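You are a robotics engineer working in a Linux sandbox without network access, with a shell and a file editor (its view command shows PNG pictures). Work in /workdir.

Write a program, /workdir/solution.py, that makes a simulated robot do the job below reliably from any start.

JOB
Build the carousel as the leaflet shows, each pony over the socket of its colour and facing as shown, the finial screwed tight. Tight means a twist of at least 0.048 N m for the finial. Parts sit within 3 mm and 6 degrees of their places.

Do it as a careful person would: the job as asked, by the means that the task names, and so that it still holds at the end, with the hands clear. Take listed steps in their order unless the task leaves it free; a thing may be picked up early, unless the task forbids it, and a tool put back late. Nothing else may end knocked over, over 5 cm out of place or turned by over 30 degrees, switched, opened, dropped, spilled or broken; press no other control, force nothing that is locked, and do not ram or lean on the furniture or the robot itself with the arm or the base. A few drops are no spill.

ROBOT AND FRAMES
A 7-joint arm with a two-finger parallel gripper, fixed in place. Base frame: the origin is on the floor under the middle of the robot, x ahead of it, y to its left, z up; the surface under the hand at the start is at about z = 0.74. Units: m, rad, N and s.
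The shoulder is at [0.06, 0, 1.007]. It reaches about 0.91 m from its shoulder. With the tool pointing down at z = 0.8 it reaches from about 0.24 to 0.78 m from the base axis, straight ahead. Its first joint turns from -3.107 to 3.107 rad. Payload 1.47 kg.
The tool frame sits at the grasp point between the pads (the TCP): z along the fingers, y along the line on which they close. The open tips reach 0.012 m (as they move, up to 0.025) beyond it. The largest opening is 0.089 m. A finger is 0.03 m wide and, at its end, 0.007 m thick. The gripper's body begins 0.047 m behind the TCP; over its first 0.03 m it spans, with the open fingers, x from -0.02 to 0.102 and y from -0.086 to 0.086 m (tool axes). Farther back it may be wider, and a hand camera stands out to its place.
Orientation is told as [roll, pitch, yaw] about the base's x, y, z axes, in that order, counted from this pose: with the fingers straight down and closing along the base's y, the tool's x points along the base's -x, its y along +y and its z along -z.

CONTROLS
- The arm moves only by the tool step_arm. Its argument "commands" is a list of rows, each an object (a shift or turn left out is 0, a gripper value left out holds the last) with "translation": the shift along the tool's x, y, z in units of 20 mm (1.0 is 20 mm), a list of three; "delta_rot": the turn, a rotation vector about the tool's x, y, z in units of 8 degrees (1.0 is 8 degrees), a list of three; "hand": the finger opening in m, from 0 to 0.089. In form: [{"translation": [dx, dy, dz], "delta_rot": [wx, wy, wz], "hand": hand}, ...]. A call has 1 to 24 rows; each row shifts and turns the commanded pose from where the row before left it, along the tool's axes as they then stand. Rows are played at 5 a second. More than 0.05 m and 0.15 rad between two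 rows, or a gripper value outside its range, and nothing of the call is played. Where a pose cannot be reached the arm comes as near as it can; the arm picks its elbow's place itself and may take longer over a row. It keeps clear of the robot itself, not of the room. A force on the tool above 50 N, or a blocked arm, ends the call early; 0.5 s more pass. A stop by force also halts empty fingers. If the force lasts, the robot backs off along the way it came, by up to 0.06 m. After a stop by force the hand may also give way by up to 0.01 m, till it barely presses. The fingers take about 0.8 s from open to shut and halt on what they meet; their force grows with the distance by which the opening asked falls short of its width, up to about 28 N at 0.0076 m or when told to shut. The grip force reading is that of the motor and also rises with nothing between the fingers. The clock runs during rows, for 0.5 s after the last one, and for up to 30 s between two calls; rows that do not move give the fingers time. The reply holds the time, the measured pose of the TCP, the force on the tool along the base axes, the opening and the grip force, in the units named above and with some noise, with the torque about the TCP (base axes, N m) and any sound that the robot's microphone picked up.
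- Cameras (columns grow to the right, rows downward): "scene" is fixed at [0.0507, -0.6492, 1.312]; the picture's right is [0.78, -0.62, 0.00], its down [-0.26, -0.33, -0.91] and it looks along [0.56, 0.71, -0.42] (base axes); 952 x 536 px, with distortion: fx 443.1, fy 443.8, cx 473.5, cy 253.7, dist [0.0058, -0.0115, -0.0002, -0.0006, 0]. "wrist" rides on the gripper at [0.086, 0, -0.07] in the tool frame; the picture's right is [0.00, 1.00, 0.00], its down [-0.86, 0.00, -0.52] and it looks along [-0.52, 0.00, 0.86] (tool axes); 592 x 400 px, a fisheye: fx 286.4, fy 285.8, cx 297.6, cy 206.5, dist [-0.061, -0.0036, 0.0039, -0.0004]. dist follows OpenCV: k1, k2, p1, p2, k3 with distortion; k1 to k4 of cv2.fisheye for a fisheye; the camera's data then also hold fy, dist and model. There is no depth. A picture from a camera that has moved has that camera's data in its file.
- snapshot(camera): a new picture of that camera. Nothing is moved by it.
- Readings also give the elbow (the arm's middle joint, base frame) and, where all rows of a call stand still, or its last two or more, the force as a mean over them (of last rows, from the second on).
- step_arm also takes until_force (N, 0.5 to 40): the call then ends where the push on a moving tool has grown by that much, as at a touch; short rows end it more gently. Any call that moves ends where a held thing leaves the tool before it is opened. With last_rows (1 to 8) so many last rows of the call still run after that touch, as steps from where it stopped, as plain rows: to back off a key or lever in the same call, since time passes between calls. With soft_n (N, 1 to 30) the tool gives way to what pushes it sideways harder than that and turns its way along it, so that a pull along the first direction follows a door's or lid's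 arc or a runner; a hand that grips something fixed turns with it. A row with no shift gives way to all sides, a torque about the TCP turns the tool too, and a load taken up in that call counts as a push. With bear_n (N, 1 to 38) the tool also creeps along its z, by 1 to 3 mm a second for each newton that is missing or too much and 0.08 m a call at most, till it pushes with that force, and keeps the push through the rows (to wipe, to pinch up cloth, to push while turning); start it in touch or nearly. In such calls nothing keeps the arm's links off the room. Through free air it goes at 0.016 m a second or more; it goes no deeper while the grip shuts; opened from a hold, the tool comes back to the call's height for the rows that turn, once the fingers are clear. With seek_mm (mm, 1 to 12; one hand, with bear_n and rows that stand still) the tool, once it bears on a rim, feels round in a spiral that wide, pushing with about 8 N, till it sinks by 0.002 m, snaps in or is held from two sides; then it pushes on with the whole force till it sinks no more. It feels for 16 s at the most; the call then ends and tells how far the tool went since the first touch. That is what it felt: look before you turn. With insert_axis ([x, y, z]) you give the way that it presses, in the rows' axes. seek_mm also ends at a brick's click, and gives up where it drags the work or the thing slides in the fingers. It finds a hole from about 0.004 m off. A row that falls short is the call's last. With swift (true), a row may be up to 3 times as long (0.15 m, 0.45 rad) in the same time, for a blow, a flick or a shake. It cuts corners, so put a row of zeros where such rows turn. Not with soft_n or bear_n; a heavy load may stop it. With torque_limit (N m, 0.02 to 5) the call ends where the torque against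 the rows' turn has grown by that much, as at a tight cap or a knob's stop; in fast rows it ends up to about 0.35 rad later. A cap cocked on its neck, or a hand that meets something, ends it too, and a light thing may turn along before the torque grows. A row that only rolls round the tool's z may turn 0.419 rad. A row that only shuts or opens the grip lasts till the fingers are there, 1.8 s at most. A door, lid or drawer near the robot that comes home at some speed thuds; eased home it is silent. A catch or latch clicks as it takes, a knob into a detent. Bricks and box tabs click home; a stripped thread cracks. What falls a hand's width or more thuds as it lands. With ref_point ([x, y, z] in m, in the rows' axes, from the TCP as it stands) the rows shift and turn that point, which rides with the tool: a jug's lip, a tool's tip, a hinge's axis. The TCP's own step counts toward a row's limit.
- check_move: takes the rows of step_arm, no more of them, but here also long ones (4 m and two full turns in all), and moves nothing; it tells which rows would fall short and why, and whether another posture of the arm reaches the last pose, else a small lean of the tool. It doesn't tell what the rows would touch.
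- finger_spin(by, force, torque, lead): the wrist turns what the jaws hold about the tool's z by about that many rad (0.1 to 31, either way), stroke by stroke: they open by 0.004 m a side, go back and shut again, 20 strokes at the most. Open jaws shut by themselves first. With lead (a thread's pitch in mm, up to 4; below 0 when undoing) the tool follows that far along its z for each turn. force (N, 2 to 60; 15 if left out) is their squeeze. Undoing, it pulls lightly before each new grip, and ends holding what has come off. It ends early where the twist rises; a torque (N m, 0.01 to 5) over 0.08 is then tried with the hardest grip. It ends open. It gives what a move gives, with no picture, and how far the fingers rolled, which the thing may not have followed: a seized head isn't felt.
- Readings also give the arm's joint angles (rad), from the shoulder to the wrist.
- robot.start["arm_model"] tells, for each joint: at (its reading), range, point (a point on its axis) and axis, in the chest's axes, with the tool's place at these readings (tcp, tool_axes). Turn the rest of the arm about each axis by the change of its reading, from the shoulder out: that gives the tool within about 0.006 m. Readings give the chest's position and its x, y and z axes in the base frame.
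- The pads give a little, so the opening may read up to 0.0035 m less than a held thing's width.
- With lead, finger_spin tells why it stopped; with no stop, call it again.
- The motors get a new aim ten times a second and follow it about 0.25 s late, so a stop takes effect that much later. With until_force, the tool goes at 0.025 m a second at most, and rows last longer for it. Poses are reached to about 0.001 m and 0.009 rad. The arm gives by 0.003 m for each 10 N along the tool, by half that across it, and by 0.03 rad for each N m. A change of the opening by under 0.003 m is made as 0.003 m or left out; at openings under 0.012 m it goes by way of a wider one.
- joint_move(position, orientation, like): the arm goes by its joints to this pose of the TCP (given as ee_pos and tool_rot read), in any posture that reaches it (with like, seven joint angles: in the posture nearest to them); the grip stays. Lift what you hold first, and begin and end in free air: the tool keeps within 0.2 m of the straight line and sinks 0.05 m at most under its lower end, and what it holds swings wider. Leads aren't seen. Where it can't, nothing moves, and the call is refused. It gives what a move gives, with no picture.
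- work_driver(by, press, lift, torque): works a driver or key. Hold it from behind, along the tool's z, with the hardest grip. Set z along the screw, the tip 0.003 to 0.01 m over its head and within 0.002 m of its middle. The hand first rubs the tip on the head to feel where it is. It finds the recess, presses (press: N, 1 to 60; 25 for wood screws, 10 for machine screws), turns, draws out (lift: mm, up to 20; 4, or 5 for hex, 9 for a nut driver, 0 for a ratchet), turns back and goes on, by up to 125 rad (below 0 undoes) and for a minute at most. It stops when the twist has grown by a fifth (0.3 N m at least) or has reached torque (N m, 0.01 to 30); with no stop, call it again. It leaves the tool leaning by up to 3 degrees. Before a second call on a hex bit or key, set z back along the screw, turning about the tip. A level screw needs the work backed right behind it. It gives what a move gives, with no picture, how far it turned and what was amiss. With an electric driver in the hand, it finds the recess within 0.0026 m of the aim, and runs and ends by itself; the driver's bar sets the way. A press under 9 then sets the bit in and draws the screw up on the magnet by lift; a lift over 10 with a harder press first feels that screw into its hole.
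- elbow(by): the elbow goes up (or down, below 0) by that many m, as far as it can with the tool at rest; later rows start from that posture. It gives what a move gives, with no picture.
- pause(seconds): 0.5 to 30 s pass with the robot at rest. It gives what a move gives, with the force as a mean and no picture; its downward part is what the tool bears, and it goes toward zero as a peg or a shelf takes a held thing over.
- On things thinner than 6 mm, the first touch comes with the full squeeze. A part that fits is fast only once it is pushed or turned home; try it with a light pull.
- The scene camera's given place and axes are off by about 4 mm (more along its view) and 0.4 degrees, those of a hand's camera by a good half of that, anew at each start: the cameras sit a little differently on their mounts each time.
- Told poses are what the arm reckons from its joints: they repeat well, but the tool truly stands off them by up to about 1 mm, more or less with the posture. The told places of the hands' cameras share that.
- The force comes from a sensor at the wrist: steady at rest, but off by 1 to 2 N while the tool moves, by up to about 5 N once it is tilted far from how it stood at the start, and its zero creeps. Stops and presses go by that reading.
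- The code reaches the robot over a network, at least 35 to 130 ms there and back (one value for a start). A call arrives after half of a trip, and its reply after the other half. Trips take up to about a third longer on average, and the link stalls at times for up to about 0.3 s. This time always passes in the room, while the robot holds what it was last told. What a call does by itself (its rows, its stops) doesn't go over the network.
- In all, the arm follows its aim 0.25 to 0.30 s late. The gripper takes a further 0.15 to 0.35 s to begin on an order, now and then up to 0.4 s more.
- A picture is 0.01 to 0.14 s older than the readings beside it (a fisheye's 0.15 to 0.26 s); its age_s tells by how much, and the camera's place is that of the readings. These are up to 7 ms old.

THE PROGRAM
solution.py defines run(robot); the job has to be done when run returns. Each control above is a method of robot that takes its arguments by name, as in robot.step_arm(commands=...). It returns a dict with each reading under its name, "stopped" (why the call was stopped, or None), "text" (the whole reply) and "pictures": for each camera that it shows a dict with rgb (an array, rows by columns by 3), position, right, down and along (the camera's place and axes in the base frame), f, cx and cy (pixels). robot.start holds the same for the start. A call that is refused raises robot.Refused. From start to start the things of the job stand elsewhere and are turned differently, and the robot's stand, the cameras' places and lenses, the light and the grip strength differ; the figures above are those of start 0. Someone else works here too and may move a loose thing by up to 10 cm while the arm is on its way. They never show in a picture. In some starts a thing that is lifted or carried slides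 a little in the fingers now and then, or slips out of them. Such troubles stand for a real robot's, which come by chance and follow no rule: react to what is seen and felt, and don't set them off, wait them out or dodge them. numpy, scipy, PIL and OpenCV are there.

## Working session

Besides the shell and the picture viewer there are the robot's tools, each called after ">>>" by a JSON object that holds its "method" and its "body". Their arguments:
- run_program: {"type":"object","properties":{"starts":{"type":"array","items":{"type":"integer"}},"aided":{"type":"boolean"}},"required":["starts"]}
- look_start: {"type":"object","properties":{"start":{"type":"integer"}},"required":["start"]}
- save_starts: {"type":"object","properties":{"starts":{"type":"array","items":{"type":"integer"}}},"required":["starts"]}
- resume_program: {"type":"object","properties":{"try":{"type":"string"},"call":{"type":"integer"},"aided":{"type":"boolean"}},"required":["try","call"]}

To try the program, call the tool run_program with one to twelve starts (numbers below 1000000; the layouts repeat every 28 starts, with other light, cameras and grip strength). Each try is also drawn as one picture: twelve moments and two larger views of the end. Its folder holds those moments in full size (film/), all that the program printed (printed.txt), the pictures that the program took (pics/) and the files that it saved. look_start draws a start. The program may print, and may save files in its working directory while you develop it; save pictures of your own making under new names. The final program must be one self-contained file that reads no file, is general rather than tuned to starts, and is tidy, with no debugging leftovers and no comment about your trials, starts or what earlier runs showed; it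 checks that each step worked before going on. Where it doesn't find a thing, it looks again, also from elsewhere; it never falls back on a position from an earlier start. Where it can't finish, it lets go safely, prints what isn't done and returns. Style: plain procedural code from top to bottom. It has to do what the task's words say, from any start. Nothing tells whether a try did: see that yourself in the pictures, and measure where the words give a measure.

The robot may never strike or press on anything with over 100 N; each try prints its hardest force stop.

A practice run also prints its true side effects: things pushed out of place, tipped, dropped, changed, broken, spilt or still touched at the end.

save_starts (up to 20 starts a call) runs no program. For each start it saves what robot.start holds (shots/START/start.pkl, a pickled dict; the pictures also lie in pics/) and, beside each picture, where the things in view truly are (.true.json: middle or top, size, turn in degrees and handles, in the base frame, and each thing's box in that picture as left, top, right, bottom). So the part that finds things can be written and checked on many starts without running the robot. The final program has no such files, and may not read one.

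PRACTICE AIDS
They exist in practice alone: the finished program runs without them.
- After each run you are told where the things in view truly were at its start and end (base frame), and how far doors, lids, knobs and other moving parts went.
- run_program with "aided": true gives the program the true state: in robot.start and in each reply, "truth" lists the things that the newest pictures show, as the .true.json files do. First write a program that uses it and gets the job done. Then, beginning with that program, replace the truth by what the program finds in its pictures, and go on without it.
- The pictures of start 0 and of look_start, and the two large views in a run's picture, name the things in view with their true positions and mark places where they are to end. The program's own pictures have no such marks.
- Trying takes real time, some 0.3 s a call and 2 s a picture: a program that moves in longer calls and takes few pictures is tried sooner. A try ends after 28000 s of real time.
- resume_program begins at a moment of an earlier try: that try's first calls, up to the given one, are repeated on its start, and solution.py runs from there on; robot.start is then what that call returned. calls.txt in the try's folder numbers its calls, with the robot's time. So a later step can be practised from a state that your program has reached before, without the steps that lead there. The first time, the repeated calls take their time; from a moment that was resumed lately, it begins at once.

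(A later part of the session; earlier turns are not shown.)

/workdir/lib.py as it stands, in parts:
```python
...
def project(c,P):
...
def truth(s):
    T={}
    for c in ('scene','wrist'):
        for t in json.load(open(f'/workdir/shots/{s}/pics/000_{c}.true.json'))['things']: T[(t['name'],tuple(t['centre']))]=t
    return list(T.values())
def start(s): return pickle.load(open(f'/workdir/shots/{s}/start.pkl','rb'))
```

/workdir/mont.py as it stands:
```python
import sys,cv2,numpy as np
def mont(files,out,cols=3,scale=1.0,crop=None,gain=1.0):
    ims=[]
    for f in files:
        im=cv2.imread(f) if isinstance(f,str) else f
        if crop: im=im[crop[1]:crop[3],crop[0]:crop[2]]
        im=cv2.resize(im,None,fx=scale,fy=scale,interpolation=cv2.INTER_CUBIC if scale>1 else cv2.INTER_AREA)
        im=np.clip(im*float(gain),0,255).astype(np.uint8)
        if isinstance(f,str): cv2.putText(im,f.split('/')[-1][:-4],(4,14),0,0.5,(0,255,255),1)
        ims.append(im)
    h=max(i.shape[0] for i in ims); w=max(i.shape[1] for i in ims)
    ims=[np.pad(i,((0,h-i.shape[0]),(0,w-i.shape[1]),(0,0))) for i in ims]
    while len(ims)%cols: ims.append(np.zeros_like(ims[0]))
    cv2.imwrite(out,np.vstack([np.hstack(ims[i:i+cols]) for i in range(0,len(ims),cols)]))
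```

View /workdir/v/a.png

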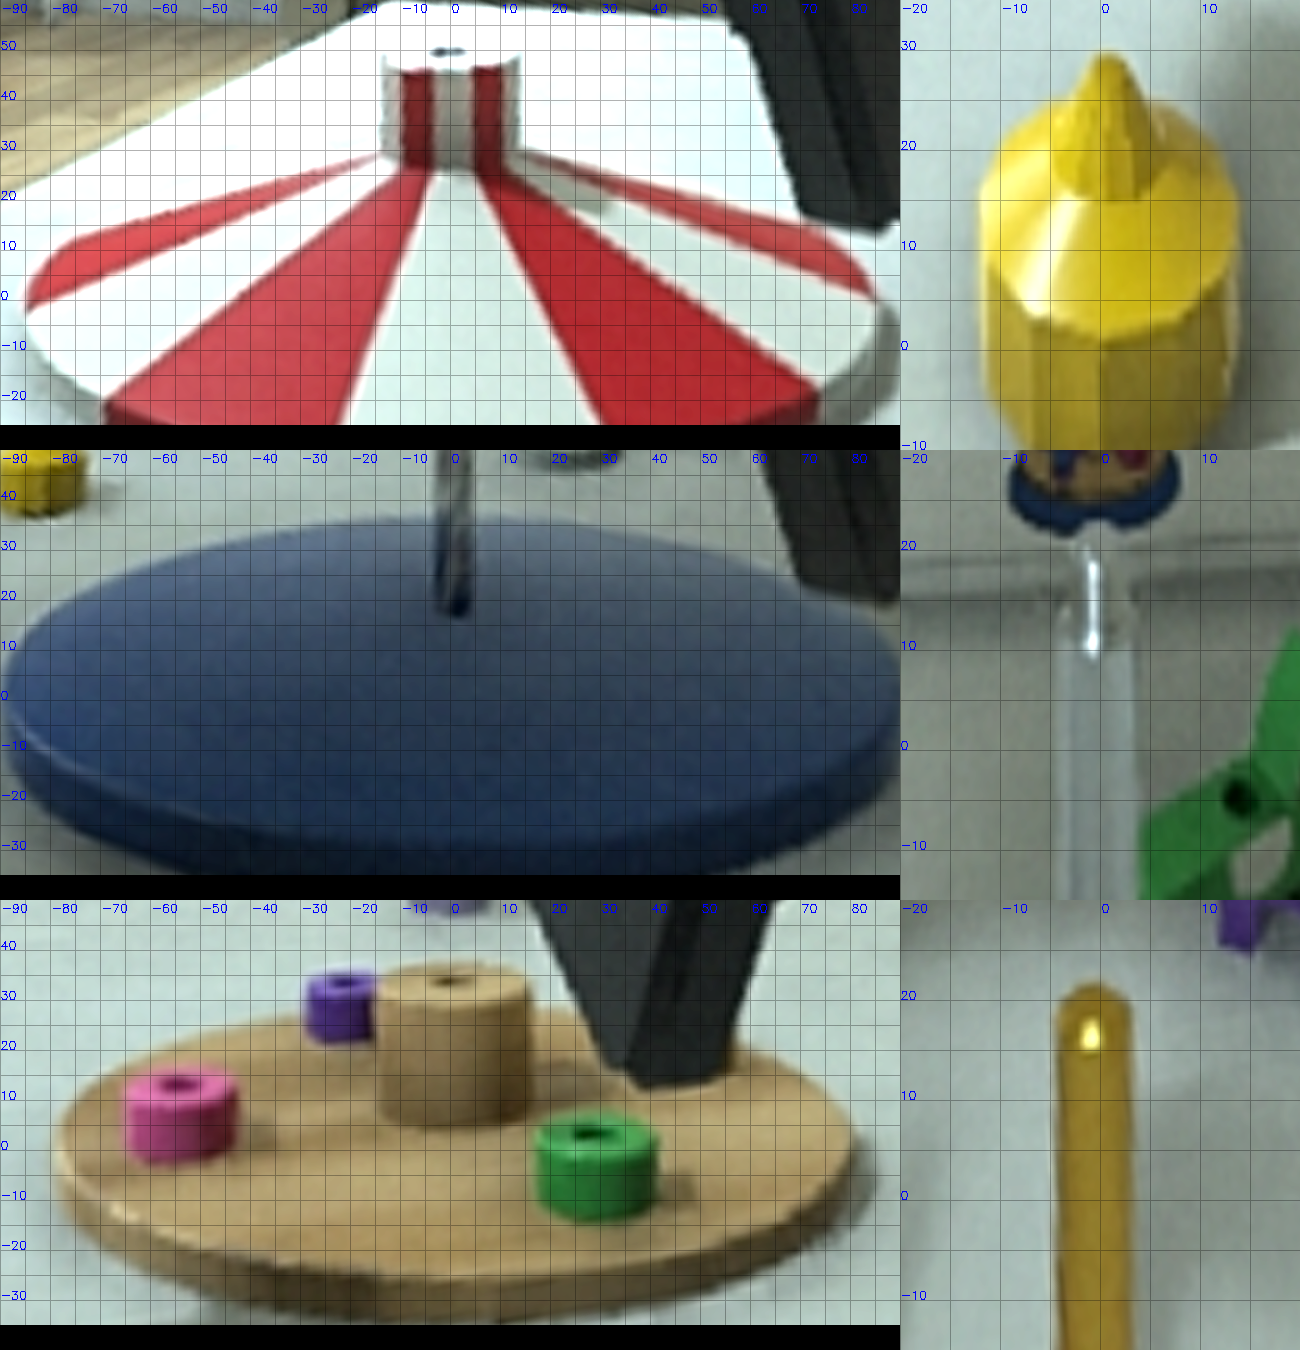

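View /workdir/runs/006_start0/film.png

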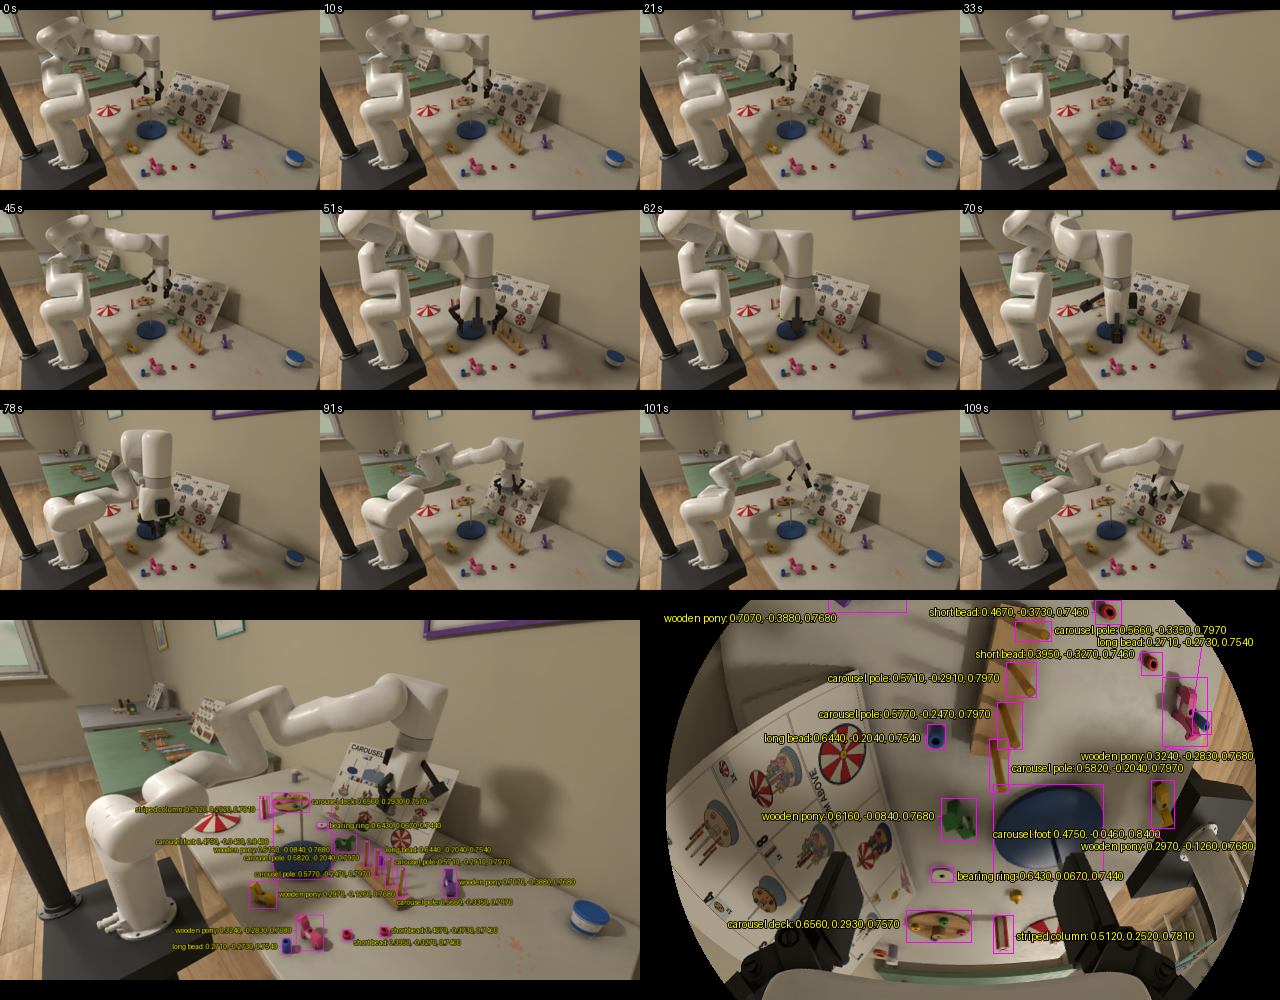

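```bash
cd /workdir; python3 -c "
from lib import *
m=start(0)['arm_model']
from scipy.spatial.transform import Rotation as Rot
pt=np.array(m['point']); ax=np.array(m['axis']); tcp=np.array(m['tcp']); R=np.array(m['tool_axes']).T
for j in range(6,-1,-1):
    Q=Rot.from_rotvec(-ax[j]/np.linalg.norm(ax[j])*m['at'][j]).as_matrix()
    pt[j+1:]=(pt[j+1:]-pt[j])@Q.T+pt[j]; ax[j+1:]=ax[j+1:]@Q.T; tcp=Q@(tcp-pt[j])+pt[j]; R=Q@R
np.set_printoptions(suppress=True,precision=4); print(pt,ax,tcp,R,sep='\n')
print({tuple(np.round(start(s)['chest position'],2)) for s in range(28)},{tuple(np.round(start(s)['arm_model']['point'][0],3)) for s in range(28)})
print({(start(s)['pictures']['wrist']['f'],start(s)['pictures']['wrist']['cx'],start(s)['pictures']['scene']['f']) for s in range(28)})
"; sed 's/, /,/g' runs/006_start0/log.txt | awk '$1=="g"||$1=="a"||$1=="big"{print $1,$3,$4,$9}'
```

```text
[[ 0.06    0.      0.    ]
 [ 0.06    0.      0.    ]
 [ 0.06    0.      0.2931]
 [ 0.1125 -0.      0.293 ]
 [ 0.0351  0.      0.6355]
 [ 0.0351  0.      0.6355]
 [-0.0409  0.0001  0.7325]]
[[ 0.      0.      1.    ]
 [-0.0001  1.      0.    ]
 [ 0.0001 -0.      1.    ]
 [-0.0001  1.     -0.    ]
 [-0.      0.0001  1.    ]
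 [-0.      1.     -0.    ]
 [ 0.0001  0.0001  1.    ]]
[-0.0408  0.0001  0.8823]
[[-1.      0.      0.0001]
 [-0.     -1.      0.0001]
 [ 0.0001  0.0001  1.    ]]
{(np.float64(-0.0), np.float64(0.0), np.float64(1.01))} {(np.float64(0.06), np.float64(0.0), np.float64(0.0))}
{(286.4, 297.6, 448.4), (286.4, 297.6, 393.5), (286.4, 297.6, 361.8), (286.4, 297.6, 373.2), (286.4, 297.6, 365.0), (286.4, 297.6, 403.8), (286.4, 297.6, 424.7), (286.4, 297.6, 381.3), (286.4, 297.6, 445.3), (286.4, 297.6, 399.2), (286.4, 297.6, 344.7), (286.4, 297.6, 373.1), (286.4, 297.6, 461.4), (286.4, 297.6, 443.1), (286.4, 297.6, 353.3), (286.4, 297.6, 443.6), (286.4, 297.6, 385.6), (286.4, 297.6, 368.3), (286.4, 297.6, 386.7), (286.4, 297.6, 349.2), (286.4, 297.6, 384.9)}
a [0.5,-0.1003,1.0] [0.002,0.003,0.002] [-1.913,-0.806,1.285,1.974,0.768,1.489,2.316]
big [0.4999,0.022,1.0001] [-0.003,0.0,0.0] [-1.641,-0.92,1.225,2.004,0.843,1.559,2.525]
big [0.5,-0.098,1.0002] [0.004,0.002,0.002] [-1.904,-0.803,1.283,1.977,0.766,1.487,2.32]
big [0.4997,0.0222,0.9992] [-0.004,0.0,0.0] [-1.644,-0.932,1.222,2.005,0.852,1.566,2.519]
big [0.4998,-0.0981,0.9994] [0.004,0.002,0.002] [-1.909,-0.817,1.279,1.977,0.778,1.496,2.311]
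big [0.5003,0.0221,0.9999] [-0.003,0.0,-0.002] [-1.648,-0.932,1.223,2.004,0.853,1.567,2.519]
big [0.5003,-0.0979,1.0002] [0.003,0.002,0.002] [-1.906,-0.81,1.281,1.976,0.771,1.492,2.316]
g [0.2881,-0.3501,1.0202] [0.002,0.002,0.899] [-2.023,-0.347,0.902,2.093,0.279,1.283,1.011]
g [0.2861,-0.3503,1.0199] [0.002,-0.007,0.899] [-2.021,-0.344,0.895,2.093,0.283,1.286,1.004]
g [0.2872,-0.3502,1.0196] [-0.005,0.004,0.907] [-2.014,-0.354,0.892,2.101,0.286,1.272,0.995]
g [0.2874,-0.3504,1.0207] [0.003,0.003,0.893] [-2.019,-0.347,0.899,2.093,0.278,1.283,1.016]
g [0.2872,-0.3505,1.0194] [0.002,0.002,-0.663] [-2.344,-0.56,1.1,2.077,0.504,1.374,2.381]
g [0.2871,-0.35,1.0198] [0.002,-0.007,-0.676] [-2.337,-0.567,1.089,2.082,0.513,1.37,2.386]
g [0.2867,-0.3496,1.0195] [-0.003,-0.001,-1.91] [-3.058,-1.581,0.855,1.969,1.251,2.224,3.06]
g [0.2859,-0.3487,1.0195] [-0.003,-0.001,-1.91] [-3.056,-1.581,0.853,1.972,1.25,2.224,3.056]
```

```bash
cd /workdir; mkdir -p src
cat > src/k.py <<'EOF'
import cv2
import numpy as np
from scipy.spatial import ConvexHull
from scipy.spatial.transform import Rotation

MM = 0.001
DEG = np.pi / 180
SHOULDER = np.array([0.06, 0.0, 1.007])
UPPER_ARM, FOREARM = np.array([0.0525, 0, 0.293]), np.array([-0.0775, 0, 0.3425])
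WRIST_TO_TOOL = np.array([-0.076, 0, 0.2468])
S = {}

def frame(R=None, p=(0, 0, 0)):
    T = np.eye(4)
    if R is not None:
        T[:3, :3] = R
    T[:3, 3] = p
    return T

def turn(x=0.0, y=0.0, z=0.0):
    return frame(Rotation.from_rotvec([x, y, z]).as_matrix())

def shift(x=0.0, y=0.0, z=0.0):
    return frame(None, (x, y, z))

def aim(yaw, tilt=0.0):
    return turn(z=yaw) @ turn(y=-tilt) @ np.diag([1.0, -1, -1, 1])

def about(axis, angles):
    return Rotation.from_rotvec(np.outer(angles, np.eye(3)[axis])).as_matrix()

def forward(q):
    upper = about(2, q[:, 0]) @ about(1, q[:, 1])
    fore = upper @ about(1, q[:, 3])
    hand = fore @ about(2, q[:, 4]) @ about(1, q[:, 5])
    T = np.tile(np.eye(4), (len(q), 1, 1))
    T[:, :3, :3] = hand @ about(2, q[:, 6] + np.pi)
    T[:, :3, 3] = SHOULDER + upper @ UPPER_ARM + fore @ FOREARM + hand @ WRIST_TO_TOOL
    return T

def inverse(T):
    a, b = np.linalg.norm(UPPER_ARM), np.linalg.norm(FOREARM)
    bend_a, bend_b = np.arctan2(UPPER_ARM[0], UPPER_ARM[2]), np.arctan2(FOREARM[0], FOREARM[2])
    R = T[:, :3, :3] * [-1, -1, 1]
    flange = T[:, :3, 3] - WRIST_TO_TOOL[2] * R[:, :, 2] - SHOULDER
    q, wrist = np.zeros((len(T), 7)), flange
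    for _ in range(25):
        span = np.linalg.norm(wrist, axis=1)
        d = np.clip(span, 0.1, a + b - 1e-4)
        q[:, 0] = np.arctan2(wrist[:, 1], wrist[:, 0])
        q[:, 1] = np.arccos(wrist[:, 2] / span) - np.arccos((a * a + d * d - b * b) / (2 * a * d)) - bend_a
        q[:, 3] = np.arccos((d * d - a * a - b * b) / (2 * a * b)) + bend_a - bend_b
        M = (about(2, q[:, 0]) @ about(1, q[:, 1] + q[:, 3])).transpose(0, 2, 1) @ R
        q[:, 4] = np.arctan2(M[:, 1, 2], M[:, 0, 2])
        q[:, 5] = np.arccos(np.clip(M[:, 2, 2], -1, 1))
        q[:, 6] = np.arctan2(M[:, 2, 1], -M[:, 2, 0])
        link = R[:, :, 0] * np.cos(q[:, 6:]) - R[:, :, 1] * np.sin(q[:, 6:])
        wrist = flange - WRIST_TO_TOOL[0] * link
    return q, span

def pose_of(reading):
    return frame(Rotation.from_euler('xyz', reading['tool_rot']).as_matrix() * [-1, 1, -1], reading['ee_pos'])

def jump(T):
    q, span = inverse(T[None])
    rpy = Rotation.from_matrix(T[:3, :3] * [-1, 1, -1]).as_euler('xyz')
    S['now'] = S['robot'].joint_move(position=T[:3, 3].tolist(), orientation=rpy.tolist(), like=q[0].tolist())
    S['cmd'] = T

def follow(poses, hand=None, **kw):
    rows = []
    for T in poses:
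        D = np.linalg.inv(S['cmd']) @ T
        w = Rotation.from_matrix(D[:3, :3]).as_rotvec()
        n = int(max(1, np.ceil(np.linalg.norm(D[:3, 3]) / 0.045), np.ceil(np.linalg.norm(w) / 0.14)))
        for i in range(n):
            rows.append({'translation': (turn(*(-w * i / n))[:3, :3] @ D[:3, 3] / n / 0.02).tolist(), 'delta_rot': (w / n / (8 * DEG)).tolist()})
            if hand is not None: rows[-1]['hand'] = hand
        S['cmd'] = T
    for i in range(0, len(rows), 24):
        S['now'] = S['robot'].step_arm(commands=rows[i:i + 24], **kw)
    return S['now']

def swing(T, hand=None):
    q, _ = inverse(np.array([S['cmd'], T]))
    n = int(np.ceil(max(np.abs(q[1] - q[0]) * [1.3, 1.5, 1, 1.3, 1, 1, 1]) / 0.11)) + 1
    follow(list(forward(np.linspace(q[0], q[1], n + 1)[1:-1])) + [T], hand)
EOF
cat > dev1.py <<'EOF'
import sys, pickle
def log(*a):
    print(*a,file=LOG); LOG.flush()
def show(tag):
    r=S['now']; D=np.linalg.inv(S['cmd'])@pose_of(r); q,sp=inverse(S['cmd'][None])
    log(tag,r['clock'],'err',np.round(D[:3,3]*1e3,1),np.round(Rotation.from_matrix(D[:3,:3]).as_rotvec()*1e3,0),'j',r['joint angles'],'ik',np.round(q[0],2),round(sp[0],3),r['stopped'])
V=[]
def snap(tag):
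    S['now']=S['robot'].pause(seconds=0.5); show(tag)
    p=S['robot'].snapshot(camera='wrist')['pictures']['wrist']; V.append((tag,p,pose_of(S['now'])))
def run(robot):
    global LOG
    LOG=open('log.txt','w'); np.set_printoptions(suppress=True,linewidth=200)
    S['robot']=robot; S['now']=robot.start; S['cmd']=pose_of(robot.start)
    T={t['name']:t for t in robot.start['truth']}
    follow([shift(z=1.08-S['cmd'][2,3])@S['cmd']])
    for i,az in enumerate(np.arange(-45,121,30)*DEG):
        P=shift(0.06,0,1.06)@turn(z=az)@shift(0.48,0,0)@aim(-np.pi/2,12*DEG)
        jump(P) if i==0 else swing(P)
        snap('survey')
    for name,z in (('carousel deck',0.86),('carousel foot',1.0)):
        c=np.array(T[name]['centre']); az=np.arctan2(c[1],c[0]-0.06)
        for yaw,tilt in ((-150,-10),(-90,0),(-10,25),(80,0),(150,-10)):
            R=aim(az+yaw*DEG,tilt*DEG); d=R[:3,:3]@[-0.35,0,0.937]
            cam=np.array([c[0],c[1],0.75]); cam=cam-d*(z+0.07-0.75)/-d[2]
            P=frame(R[:3,:3],cam-R[:3,:3]@[0.086,0,-0.07])
            for k in range(30):
                if inverse(P[None])[1][0]>0.63: P=shift(-0.01*np.cos(az),-0.01*np.sin(az))@P
            if z<0.99:
                U=P.copy(); U[2,3]=1.0
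                for k in range(30):
                    if inverse(U[None])[1][0]>0.63: U=shift(-0.01*np.cos(az),-0.01*np.sin(az))@U
                swing(U); 
                f=np.array(T['carousel foot']['centre'])
                if np.linalg.norm((P[:3,3]-f)[:2])>0.17 and np.hypot(P[0,3]-.06,P[1,3])<0.7: follow([P])
                snap(name); follow([U])
            else:
                swing(P); snap(name)
    pickle.dump(V,open('views.pkl','wb'))
EOF
cat src/k.py dev1.py > solution.py; python3 -c "
exec(open('src/k.py').read())
np.set_printoptions(suppress=True,precision=4)
rng=np.random.default_rng(0)
T=np.array([shift(0.06,0,rng.uniform(.76,1.1))@turn(z=rng.uniform(-1,1))@shift(rng.uniform(.23,.75))@aim(rng.uniform(-3,3),rng.uniform(-.6,.6)) for i in range(2000)])
q,s=inverse(T); e=np.abs(forward(q)-T).max((1,2)); ok=(s<0.64)&(q[:,5]>.35); print(ok.mean(),np.percentile(e[ok],[50,90,99,100])); print(q[ok].min(0),q[ok].max(0))
print(q[ok][e[ok]>1e-3][:8], s[ok][e[ok]>1e-3][:8])
"
```

```text
0.8305 [0.     0.     0.     0.0805]
[-1.2874 -1.3747  0.      0.757  -1.4246  0.3527 -3.0239] [1.3788 1.1752 0.     3.2793 1.2985 2.1803 3.0213]
[[ 1.2265 -1.0438  0.      3.1787 -0.4672  0.6608 -2.1835]
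 [ 0.9032 -1.3408  0.      3.0873 -0.583   1.2417 -1.7536]
 [ 1.0306 -1.3071  0.      2.9147 -0.4043  1.289   1.0602]
 [ 1.3788 -1.2361  0.      3.2033 -0.457   0.8779 -2.0885]
 [ 0.796  -0.9318  0.      3.2187  0.3376  0.5624 -0.7809]
 [ 0.9202 -1.3747  0.      2.9809 -0.5286  1.2332 -2.0353]
 [-1.0712 -1.1971  0.      3.1783  0.4709  0.77   -0.932 ]
 [-0.5958 -0.6482  0.      3.1557 -0.8405  0.3567  1.3717]] [0.1283 0.1551 0.2064 0.1212 0.1168 0.1867 0.1284 0.135 ]
```

>>> {"method": "run_program", "body": {"starts": [0,2,9,16,21], "aided": true}}

```text
start 0: the program ran to its end; ended at 97 s after 61 calls; force stops 0; side effects: none; picture: runs/007_start0/film.png
truly, at the start (base frame, m): carousel foot middle [0.475, -0.046, 0.84], turned 177.0 degrees; bearing ring middle [0.643, 0.067, 0.744], turned 26.0 degrees; carousel deck middle [0.656, 0.293, 0.757], turned 166.0 degrees; carousel pole middle [0.582, -0.204, 0.797], turned -97.0 degrees; short bead middle [0.467, -0.373, 0.746], turned 71.0 degrees; wooden pony middle [0.324, -0.283, 0.768], turned 97.0 degrees; carousel pole middle [0.577, -0.247, 0.797], turned -97.0 degrees; long bead middle [0.644, -0.204, 0.754], turned -9.0 degrees; wooden pony middle [0.616, -0.084, 0.768], turned -61.0 degrees; carousel pole middle [0.571, -0.291, 0.797], turned -97.0 degrees; short bead middle [0.395, -0.327, 0.746], turned 172.0 degrees; wooden pony middle [0.297, -0.126, 0.768], turned 118.0 degrees; carousel pole middle [0.566, -0.335, 0.797], turned -97.0 degrees; long bead middle [0.271, -0.273, 0.754], turned -180.0 degrees; wooden pony middle [0.707, -0.388, 0.768], turned 44.0 degrees; striped column middle [0.512, 0.252, 0.781], turned -144.0 degrees
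truly, at the end (base frame, m): carousel foot middle [0.475, -0.046, 0.84], turned 177.0 degrees; bearing ring middle [0.643, 0.067, 0.744], turned 26.0 degrees; carousel deck middle [0.656, 0.293, 0.757], turned 166.0 degrees; carousel pole middle [0.582, -0.204, 0.797], turned -97.0 degrees; short bead middle [0.467, -0.373, 0.746], turned 71.0 degrees; wooden pony middle [0.324, -0.283, 0.768], turned 97.0 degrees; carousel pole middle [0.577, -0.247, 0.797], turned -97.0 degrees; long bead middle [0.644, -0.204, 0.754], turned -9.0 degrees; wooden pony middle [0.616, -0.084, 0.768], turned -61.0 degrees; carousel pole middle [0.571, -0.291, 0.797], turned -97.0 degrees; short bead middle [0.395, -0.327, 0.746], turned 172.0 degrees; wooden pony middle [0.297, -0.126, 0.768], turned 118.0 degrees; carousel pole middle [0.566, -0.335, 0.797], turned -97.0 degrees; long bead middle [0.271, -0.273, 0.754], turned -180.0 degrees; wooden pony middle [0.707, -0.388, 0.768], turned 44.0 degrees; striped column middle [0.512, 0.252, 0.781], turned -144.0 degrees

start 2: the program ran to its end; ended at 89 s after 60 calls; force stops 0; side effects: none; picture: runs/007_start2/film.png
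truly, at the start (base frame, m): carousel foot middle [0.337, 0.371, 0.84], turned -45.0 degrees; bearing ring middle [0.228, 0.27, 0.744], turned -87.0 degrees; carousel deck middle [0.262, 0.564, 0.757], turned -46.0 degrees; carousel pole middle [0.54, 0.36, 0.797], turned -54.0 degrees; short bead middle [0.486, 0.502, 0.746], turned 32.0 degrees; wooden pony middle [0.568, 0.032, 0.768], turned 123.0 degrees; carousel pole middle [0.565, 0.324, 0.797], turned -54.0 degrees; long bead middle [0.602, 0.395, 0.754], turned 103.0 degrees; wooden pony middle [0.413, 0.172, 0.768], turned -38.0 degrees; carousel pole middle [0.591, 0.289, 0.797], turned -54.0 degrees; short bead middle [0.684, 0.304, 0.746], turned -40.0 degrees; wooden pony middle [0.434, 0.527, 0.768], turned 44.0 degrees; carousel pole middle [0.617, 0.253, 0.797], turned -54.0 degrees; long bead middle [0.735, 0.231, 0.754], turned 38.0 degrees; wooden pony middle [0.393, 0.094, 0.768], turned 19.0 degrees; striped column middle [0.338, 0.742, 0.781], turned 155.0 degrees
truly, at the end (base frame, m): carousel foot middle [0.337, 0.371, 0.84], turned -45.0 degrees; bearing ring middle [0.228, 0.27, 0.744], turned -87.0 degrees; carousel deck middle [0.262, 0.564, 0.757], turned -46.0 degrees; carousel pole middle [0.54, 0.36, 0.797], turned -54.0 degrees; short bead middle [0.486, 0.502, 0.746], turned 32.0 degrees; wooden pony middle [0.568, 0.032, 0.768], turned 123.0 degrees; carousel pole middle [0.565, 0.324, 0.797], turned -54.0 degrees; long bead middle [0.602, 0.395, 0.754], turned 103.0 degrees; wooden pony middle [0.413, 0.172, 0.768], turned -38.0 degrees; carousel pole middle [0.591, 0.289, 0.797], turned -54.0 degrees; short bead middle [0.684, 0.304, 0.746], turned -40.0 degrees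; wooden pony middle [0.434, 0.527, 0.768], turned 44.0 degrees; carousel pole middle [0.617, 0.253, 0.797], turned -54.0 degrees; long bead middle [0.735, 0.231, 0.754], turned 38.0 degrees; wooden pony middle [0.393, 0.094, 0.768], turned 19.0 degrees; striped column middle [0.338, 0.742, 0.781], turned 155.0 degrees

start 9: the program ran to its end; ended at 94 s after 58 calls; force stops 0; side effects: none; picture: runs/007_start9/film.png
truly, at the start (base frame, m): carousel foot middle [0.437, 0.382, 0.84], turned 140.0 degrees; bearing ring middle [0.171, 0.44, 0.744], turned -17.0 degrees; carousel deck middle [0.29, 0.718, 0.757], turned 161.0 degrees; carousel pole middle [0.582, 0.436, 0.797], turned -45.0 degrees; short bead middle [0.473, 0.188, 0.746], turned 7.0 degrees; wooden pony middle [0.669, 0.516, 0.768], turned 26.0 degrees; carousel pole middle [0.614, 0.405, 0.797], turned -45.0 degrees; long bead middle [0.754, 0.446, 0.754], turned 113.0 degrees; wooden pony middle [0.677, 0.194, 0.768], turned -81.0 degrees; carousel pole middle [0.645, 0.374, 0.797], turned -45.0 degrees; short bead middle [0.402, 0.61, 0.746], turned 169.0 degrees; wooden pony middle [0.551, 0.582, 0.768], turned 38.0 degrees; carousel pole middle [0.676, 0.343, 0.797], turned -45.0 degrees; long bead middle [0.496, 0.264, 0.754], turned 174.0 degrees; wooden pony middle [0.365, 0.254, 0.768], turned 134.0 degrees; striped column middle [0.416, 0.546, 0.781], turned 150.0 degrees
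truly, at the end (base frame, m): carousel foot middle [0.437, 0.382, 0.84], turned 140.0 degrees; bearing ring middle [0.171, 0.44, 0.744], turned -17.0 degrees; carousel deck middle [0.29, 0.718, 0.757], turned 161.0 degrees; carousel pole middle [0.582, 0.436, 0.797], turned -45.0 degrees; short bead middle [0.473, 0.188, 0.746], turned 7.0 degrees; wooden pony middle [0.669, 0.516, 0.768], turned 26.0 degrees; carousel pole middle [0.614, 0.405, 0.797], turned -45.0 degrees; long bead middle [0.754, 0.446, 0.754], turned 113.0 degrees; wooden pony middle [0.677, 0.194, 0.768], turned -81.0 degrees; carousel pole middle [0.645, 0.374, 0.797], turned -45.0 degrees; short bead middle [0.402, 0.61, 0.746], turned 169.0 degrees; wooden pony middle [0.551, 0.582, 0.768], turned 38.0 degrees; carousel pole middle [0.676, 0.343, 0.797], turned -45.0 degrees; long bead middle [0.496, 0.264, 0.754], turned 174.0 degrees; wooden pony middle [0.365, 0.254, 0.768], turned 134.0 degrees; striped column middle [0.416, 0.546, 0.781], turned 150.0 degrees

start 16: the program ran to its end; ended at 90 s after 60 calls; force stops 0; side effects: none; picture: runs/007_start16/film.png
truly, at the start (base frame, m): carousel foot middle [0.332, 0.431, 0.84], turned -46.0 degrees; bearing ring middle [0.018, 0.437, 0.744], turned -105.0 degrees; carousel deck middle [0.149, 0.583, 0.757], turned -17.0 degrees; carousel pole middle [0.427, 0.331, 0.797], turned -34.0 degrees; short bead middle [0.591, 0.295, 0.746], turned -152.0 degrees; wooden pony middle [0.531, 0.116, 0.768], turned 170.0 degrees; carousel pole middle [0.463, 0.306, 0.797], turned -34.0 degrees; long bead middle [0.461, 0.55, 0.754], turned -14.0 degrees; wooden pony middle [0.115, 0.37, 0.768], turned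 176.0 degrees; carousel pole middle [0.5, 0.282, 0.797], turned -34.0 degrees; short bead middle [0.41, 0.535, 0.746], turned -108.0 degrees; wooden pony middle [0.411, 0.17, 0.768], turned -88.0 degrees; carousel pole middle [0.536, 0.257, 0.797], turned -34.0 degrees; long bead middle [0.341, 0.593, 0.754], turned -116.0 degrees; wooden pony middle [0.408, 0.059, 0.768], turned 122.0 degrees; striped column middle [0.175, 0.763, 0.781], turned -133.0 degrees
truly, at the end (base frame, m): carousel foot middle [0.332, 0.431, 0.84], turned -46.0 degrees; bearing ring middle [0.018, 0.437, 0.744], turned -105.0 degrees; carousel deck middle [0.149, 0.583, 0.757], turned -17.0 degrees; carousel pole middle [0.427, 0.331, 0.797], turned -34.0 degrees; short bead middle [0.591, 0.295, 0.746], turned -152.0 degrees; wooden pony middle [0.531, 0.116, 0.768], turned 170.0 degrees; carousel pole middle [0.463, 0.306, 0.797], turned -34.0 degrees; long bead middle [0.461, 0.55, 0.754], turned -14.0 degrees; wooden pony middle [0.115, 0.37, 0.768], turned 176.0 degrees; carousel pole middle [0.5, 0.282, 0.797], turned -34.0 degrees; short bead middle [0.41, 0.535, 0.746], turned -108.0 degrees; wooden pony middle [0.411, 0.17, 0.768], turned -88.0 degrees; carousel pole middle [0.536, 0.257, 0.797], turned -34.0 degrees; long bead middle [0.341, 0.593, 0.754], turned -116.0 degrees; wooden pony middle [0.408, 0.059, 0.768], turned 122.0 degrees; striped column middle [0.175, 0.763, 0.781], turned -133.0 degrees

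start 21: the program ran to its end; ended at 94 s after 60 calls; force stops 0; side effects: none; picture: runs/007_start21/film.png
truly, at the start (base frame, m): carousel foot middle [0.355, 0.283, 0.84], turned -36.0 degrees; bearing ring middle [0.036, 0.526, 0.744], turned 165.0 degrees; carousel deck middle [0.329, 0.571, 0.757], turned -24.0 degrees; carousel pole middle [0.628, 0.372, 0.797], turned -31.0 degrees; short bead middle [0.518, 0.337, 0.746], turned -131.0 degrees; wooden pony middle [0.731, 0.123, 0.768], turned 108.0 degrees; carousel pole middle [0.665, 0.35, 0.797], turned -31.0 degrees; long bead middle [0.511, 0.391, 0.754], turned -161.0 degrees; wooden pony middle [0.466, 0.074, 0.768], turned 22.0 degrees; carousel pole middle [0.703, 0.327, 0.797], turned -31.0 degrees; short bead middle [0.498, 0.224, 0.746], turned 172.0 degrees; wooden pony middle [0.645, 0.22, 0.768], turned 142.0 degrees; carousel pole middle [0.741, 0.304, 0.797], turned -31.0 degrees; long bead middle [0.554, 0.407, 0.754], turned -162.0 degrees; wooden pony middle [0.531, 0.159, 0.768], turned 0.0 degrees; striped column middle [0.138, 0.509, 0.781], turned -98.0 degrees
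truly, at the end (base frame, m): carousel foot middle [0.355, 0.283, 0.84], turned -36.0 degrees; bearing ring middle [0.036, 0.526, 0.744], turned 165.0 degrees; carousel deck middle [0.329, 0.571, 0.757], turned -24.0 degrees; carousel pole middle [0.628, 0.372, 0.797], turned -31.0 degrees; short bead middle [0.518, 0.337, 0.746], turned -131.0 degrees; wooden pony middle [0.731, 0.123, 0.768], turned 108.0 degrees; carousel pole middle [0.665, 0.35, 0.797], turned -31.0 degrees; long bead middle [0.511, 0.391, 0.754], turned -161.0 degrees; wooden pony middle [0.466, 0.074, 0.768], turned 22.0 degrees; carousel pole middle [0.703, 0.327, 0.797], turned -31.0 degrees; short bead middle [0.498, 0.224, 0.746], turned 172.0 degrees; wooden pony middle [0.645, 0.22, 0.768], turned 142.0 degrees; carousel pole middle [0.741, 0.304, 0.797], turned -31.0 degrees; long bead middle [0.554, 0.407, 0.754], turned -162.0 degrees; wooden pony middle [0.531, 0.159, 0.768], turned 0.0 degrees; striped column middle [0.138, 0.509, 0.781], turned -98.0 degrees
```

```bash
cd /workdir; cut -c1-175 runs/007_start21/log.txt | sed 's/  */ /g'; python3 -c "
from mont import *; import pickle
ims=[]
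for s,ids in ((2,(1,3,4)),(9,(1,3,4)),(16,(2,3,5))):
    V=pickle.load(open(f'runs/007_start{s}/views.pkl','rb'))
    ims+=[V[i][1]['rgb'][:,:,::-1].copy() for i in ids]
mont(ims,'v/a.png',3)"
```

```text
survey 7.8 err [0.3 0.4 0.2] [ 1. -0. -5.] j [-0.405, 0.009, -0.283, 1.775, -0.209, 1.382, 1.707] ik [-0.68 0.01 0. 1.77 -0.21 1.39 1.71] 0.503 None
survey 11.3 err [ 0.5 -0.4 0.2] [-0. 4. 2.] j [-0.136, 0.012, -0.024, 1.77, -0.216, 1.388, 1.717] ik [-0.16 0.01 0. 1.77 -0.21 1.39 1.71] 0.503 None
survey 14.7 err [-0.1 0. -0. ] [ 2. -0. -0.] j [0.131, 0.01, 0.232, 1.772, -0.215, 1.384, 1.716] ik [ 0.36 0.01 0. 1.77 -0.21 1.39 1.71] 0.503 None
survey 18.2 err [0.2 0.4 0.6] [-0. 2. 0.] j [0.398, 0.01, 0.49, 1.773, -0.218, 1.386, 1.717] ik [ 0.89 0.01 0. 1.77 -0.21 1.39 1.71] 0.503 None
survey 21.6 err [-0. 0.4 1.3] [-0. 4. 2.] j [0.667, 0.014, 0.749, 1.775, -0.225, 1.386, 1.723] ik [ 1.41 0.01 0. 1.77 -0.21 1.39 1.71] 0.503 None
survey 25.1 err [0.5 1.2 0.7] [-2. 2. -5.] j [0.935, 0.017, 1.007, 1.773, -0.229, 1.389, 1.719] ik [ 1.93 0.01 0. 1.77 -0.21 1.39 1.71] 0.503 None
carousel deck 32.7 err [0.3 0.4 0.6] [-2. 2. -1.] j [0.682, 0.553, 0.497, 1.676, -0.218, 0.833, 2.721] ik [1.1 0.5 0. 1.68 0.13 0.82 2.51] 0.522 None
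carousel deck 39.5 err [0.3 0.6 0.6] [0. 0. 1.] j [0.71, 0.749, 0.634, 1.422, -0.464, 1.121, 1.859] ik [1.16 0.65 0. 1.44 0. 1.06 1.6 ] 0.564 None
carousel deck 47.2 err [-0.7 0.5 0.7] [ 1. -1. -2.] j [0.478, 0.436, 0.654, 2.143, -0.995, 0.346, 0.969] ik [ 1.13 0.33 0. 2.21 -0.41 0.18 0.56] 0.403 None
carousel deck 55.3 err [-0.5 -0.1 0.7] [-1. -2. -3.] j [0.443, 0.904, 0.995, 1.414, -0.775, 1.237, -1.018] ik [ 1.1 0.64 0. 1.46 0. 1.05 -1.43] 0.561 None
carousel deck 62.3 err [ 0.5 -0.2 0.7] [ 2. 2. -2.] j [0.323, 0.888, 1.173, 1.609, -1.023, 1.162, -2.025] ik [ 1.16 0.5 0. 1.68 -0.13 0.82 -2.51] 0.522 None
carousel foot 76.8 err [-1. -0.2 0.9] [-0. 4. -2.] j [-1.993, 0.695, 2.669, 2.477, -0.227, 1.161, 2.679] ik [ 0.55 -0.61 0. 2.48 0.13 1.14 2.36] 0.331 None
carousel foot 80.5 err [ 0.3 -1.2 0.9] [-3. 2. 0.] j [-1.628, 0.297, 2.393, 2.166, -0.216, 1.208, 1.672] ik [ 0.68 -0.22 0. 2.18 0. 1.18 1.49] 0.411 None
carousel foot 84.8 err [ 0.6 -0.1 1.1] [-3. 2. 3.] j [-1.635, 0.941, 2.559, 2.782, -0.841, 0.941, 0.88] ik [ 0.85 -0.8 0. 2.84 -0.17 0.69 0.37] 0.229 None
carousel foot 90.0 err [0.4 0.8 1.3] [3. 2. 2.] j [-0.843, 0.689, 1.979, 2.112, -0.63, 1.389, -0.789] ik [ 0.84 -0.2 0. 2.16 0. 1.18 -1.32] 0.416 None
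carousel foot 94.1 err [-0. 0.5 1.6] [-1. -1. -3.] j [-0.89, 1.091, 2.327, 2.403, -0.88, 1.625, -1.658] ik [ 0.98 -0.61 0. 2.48 -0.13 1.14 -2.36] 0.331 None
```

View /workdir/v/a.png

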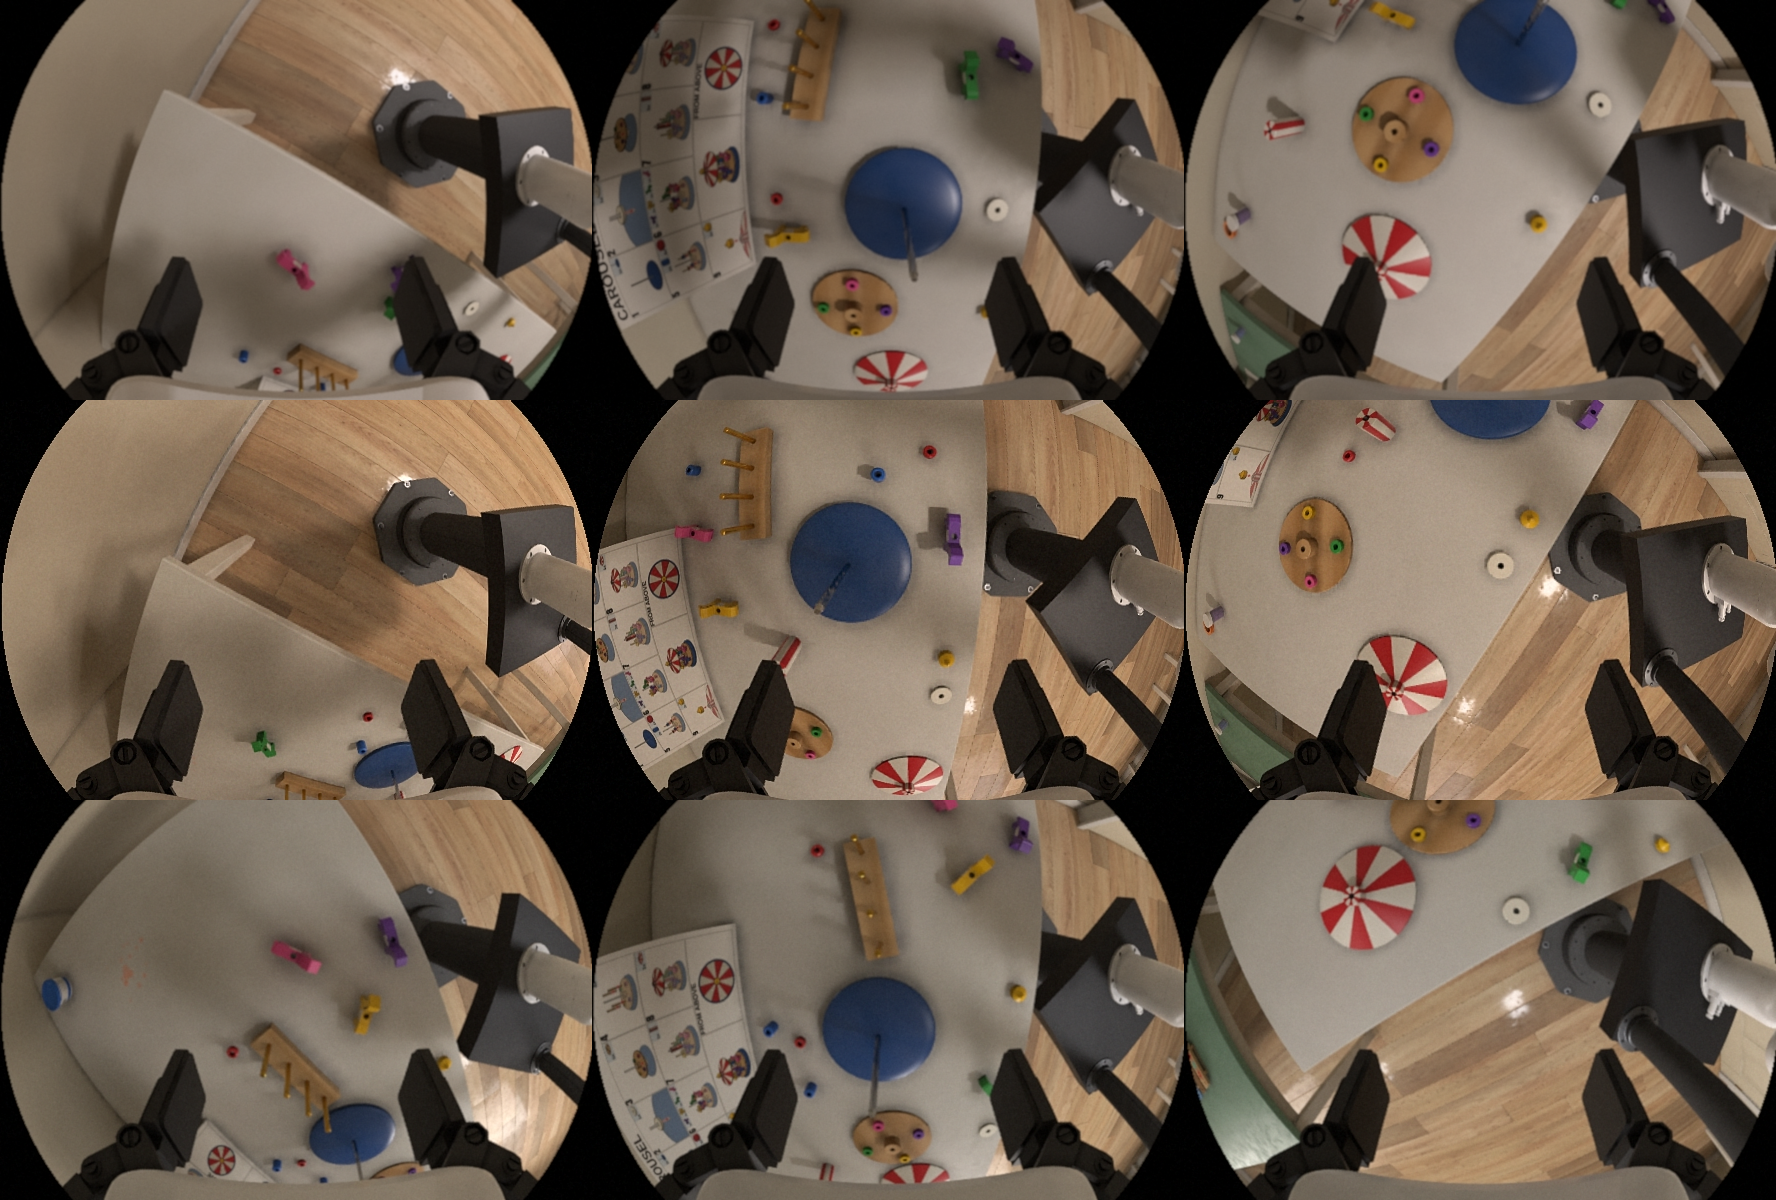

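```bash
cd /workdir; cat > cs.py <<'EOF'
from lib import *
import matplotlib
EOF
python3 -c "import matplotlib" 2>&1; python3 -c "
from lib import *
np.set_printoptions(suppress=True,precision=2,linewidth=200)
# white per picture, and part colours after balancing
def white(c):
    r,a=np.meshgrid(np.linspace(.38,.65,30),np.radians(np.linspace(0,60,60))); P=np.stack([.06+r*np.cos(a),r*np.sin(a),0*r+.74],-1).reshape(-1,3)
    uv=np.round(project(c,P)).astype(int); ok=(uv[:,0]>60)&(uv[:,0]<530)&(uv[:,1]>0)&(uv[:,1]<250)
    if ok.sum()<100: return None
    px=c['rgb'][uv[ok,1],uv[ok,0]].astype(float); return np.median(px/(px.mean(1,keepdims=True)+1),0),np.median(px.mean(1))
for s in (0,2,9):
    V=pickle.load(open(f'runs/007_start{s}/views.pkl','rb'))
    print(s,[ (np.round(w[0],2).tolist(),int(w[1])) for t,c,_ in V[1:] if (w:=white(c)) is not None][:7])
rows={}
for s in range(28):
    c=start(s)['pictures']['wrist']; w=white(c)
    if w is None: continue
    im=c['rgb']/w[0]; hsv=cv2.cvtColor((im/255).astype(np.float32),cv2.COLOR_RGB2HSV)
    for t in truth(s):
        p=np.array(t['centre']); n=t['name']; y=np.radians(t['yaw']); u=np.array([np.cos(y),np.sin(y),0])
        P=[p]
        if 'pony' in n: P=[p-u*.02-[0,0,.002],p+u*.018+[0,0,.015]]
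        if 'foot' in n: P=[p-[0,0,.085]+u*k for k in(.05,-.05)]
        if 'deck' in n: P=[p-[0,0,.01]+Q*.055 for Q in (u@[[.7,.7,0],[-.7,.7,0],[0,0,1]],)]
        if 'ring' in n: P=[p+[0,0,.004]+u*.012]
        if 'bead' in n: P=[p+(c['position']-p)*[1,1,0]/np.linalg.norm((c['position']-p)[:2])*.009]
        if 'pole' in n: P=[p+[0,0,.03]]
        if 'column' in n: continue
        for q in P:
            x,yv=np.round(project(c,q)).astype(int)
            if 50<x<540 and 3<yv<245:
                h=hsv[yv,x].copy(); h[2]*=255/w[1]
                if 'pony' in n: n='pony%d'%(int(((h[0]+0)%360)//30))
                rows.setdefault(n,[]).append(h); n=t['name']
for n in sorted(rows):
    a=np.array(rows[n]); 
    if 'short' in n: a[:,0]=(a[:,0]+180)%360-180
    print(n,len(a),*[np.percentile(a[:,k],[3,20,50,80,97]) for k in range(3)])
"
```

```text
Traceback (most recent call last):
  File "<string>", line 1, in <module>
    import matplotlib
ModuleNotFoundError: No module named 'matplotlib'
0 [([0.93, 1.04, 1.01], 149), ([0.93, 1.04, 1.02], 168), ([0.93, 1.03, 1.02], 158), ([0.92, 1.04, 1.02], 157), ([0.92, 1.04, 1.02], 147), ([0.94, 1.04, 0.99], 109), ([0.93, 1.04, 1.02], 160)]
2 [([1.11, 0.99, 0.87], 91), ([1.09, 0.99, 0.89], 91), ([0.7, 0.91, 1.34], 64), ([1.1, 0.99, 0.88], 104), ([0.66, 0.9, 1.38], 49), ([1.13, 0.99, 0.84], 72), ([1.08, 0.98, 0.9], 77)]
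9 [([1.14, 1.0, 0.83], 110), ([1.12, 0.99, 0.86], 115), ([1.12, 0.99, 0.86], 119), ([1.1, 0.97, 0.88], 78), ([1.13, 0.99, 0.85], 116), ([1.12, 0.99, 0.87], 128), ([1.14, 0.99, 0.84], 101)]
bearing ring 19 [ 35.45  47.48  66.52 100.51 133.91] [0.02 0.03 0.03 0.07 0.34] [1.02 1.2  1.27 1.57 3.32]
carousel deck 17 [26.43 31.05 31.84 33.46 35.71] [0.39 0.43 0.44 0.46 0.64] [0.93 0.98 1.09 1.32 2.61]
carousel foot 52 [217.22 219.66 220.44 221.36 222.42] [0.46 0.56 0.62 0.64 0.67] [0.51 0.64 0.74 0.87 0.95]
carousel pole 26 [34.01 35.42 37.83 40.05 41.45] [0.36 0.45 0.65 0.7  0.82] [0.62 0.68 0.77 0.84 0.99]
long bead 35 [218.83 219.48 220.64 221.7  224.59] [0.43 0.63 0.68 0.73 0.78] [0.54 0.58 0.78 1.05 1.35]
pony1 31 [44.35 45.18 46.46 47.43 48.51] [0.77 0.84 0.87 0.91 0.92] [0.94 1.04 1.34 1.5  1.7 ]
pony10 8 [322.18 324.37 327.75 328.37 329.39] [0.5  0.53 0.56 0.58 0.59] [1.08 1.37 1.48 1.7  1.95]
pony11 27 [331.45 331.86 334.04 336.29 339.4 ] [0.57 0.61 0.62 0.64 0.67] [0.91 0.97 1.13 1.29 1.43]
pony3 2 [117.17 117.49 118.05 118.61 118.93] [0.58 0.59 0.61 0.64 0.65] [0.59 0.62 0.67 0.72 0.74]
pony4 33 [122.15 126.69 128.21 129.77 133.47] [0.44 0.55 0.61 0.64 0.65] [0.63 0.83 0.91 1.11 1.24]
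pony8 32 [262.56 264.97 266.6  267.71 268.79] [0.49 0.55 0.58 0.61 0.62] [0.73 0.79 0.98 1.05 1.38]
pony9 4 [271.03 272.29 274.32 276.09 277.  ] [0.48 0.5  0.52 0.54 0.54] [0.6  0.62 0.65 0.68 0.7 ]
short bead 33 [-5.7  -3.89 -0.79  0.64  3.87] [0.33 0.52 0.62 0.72 0.8 ] [0.56 0.63 0.87 0.99 1.26]
```

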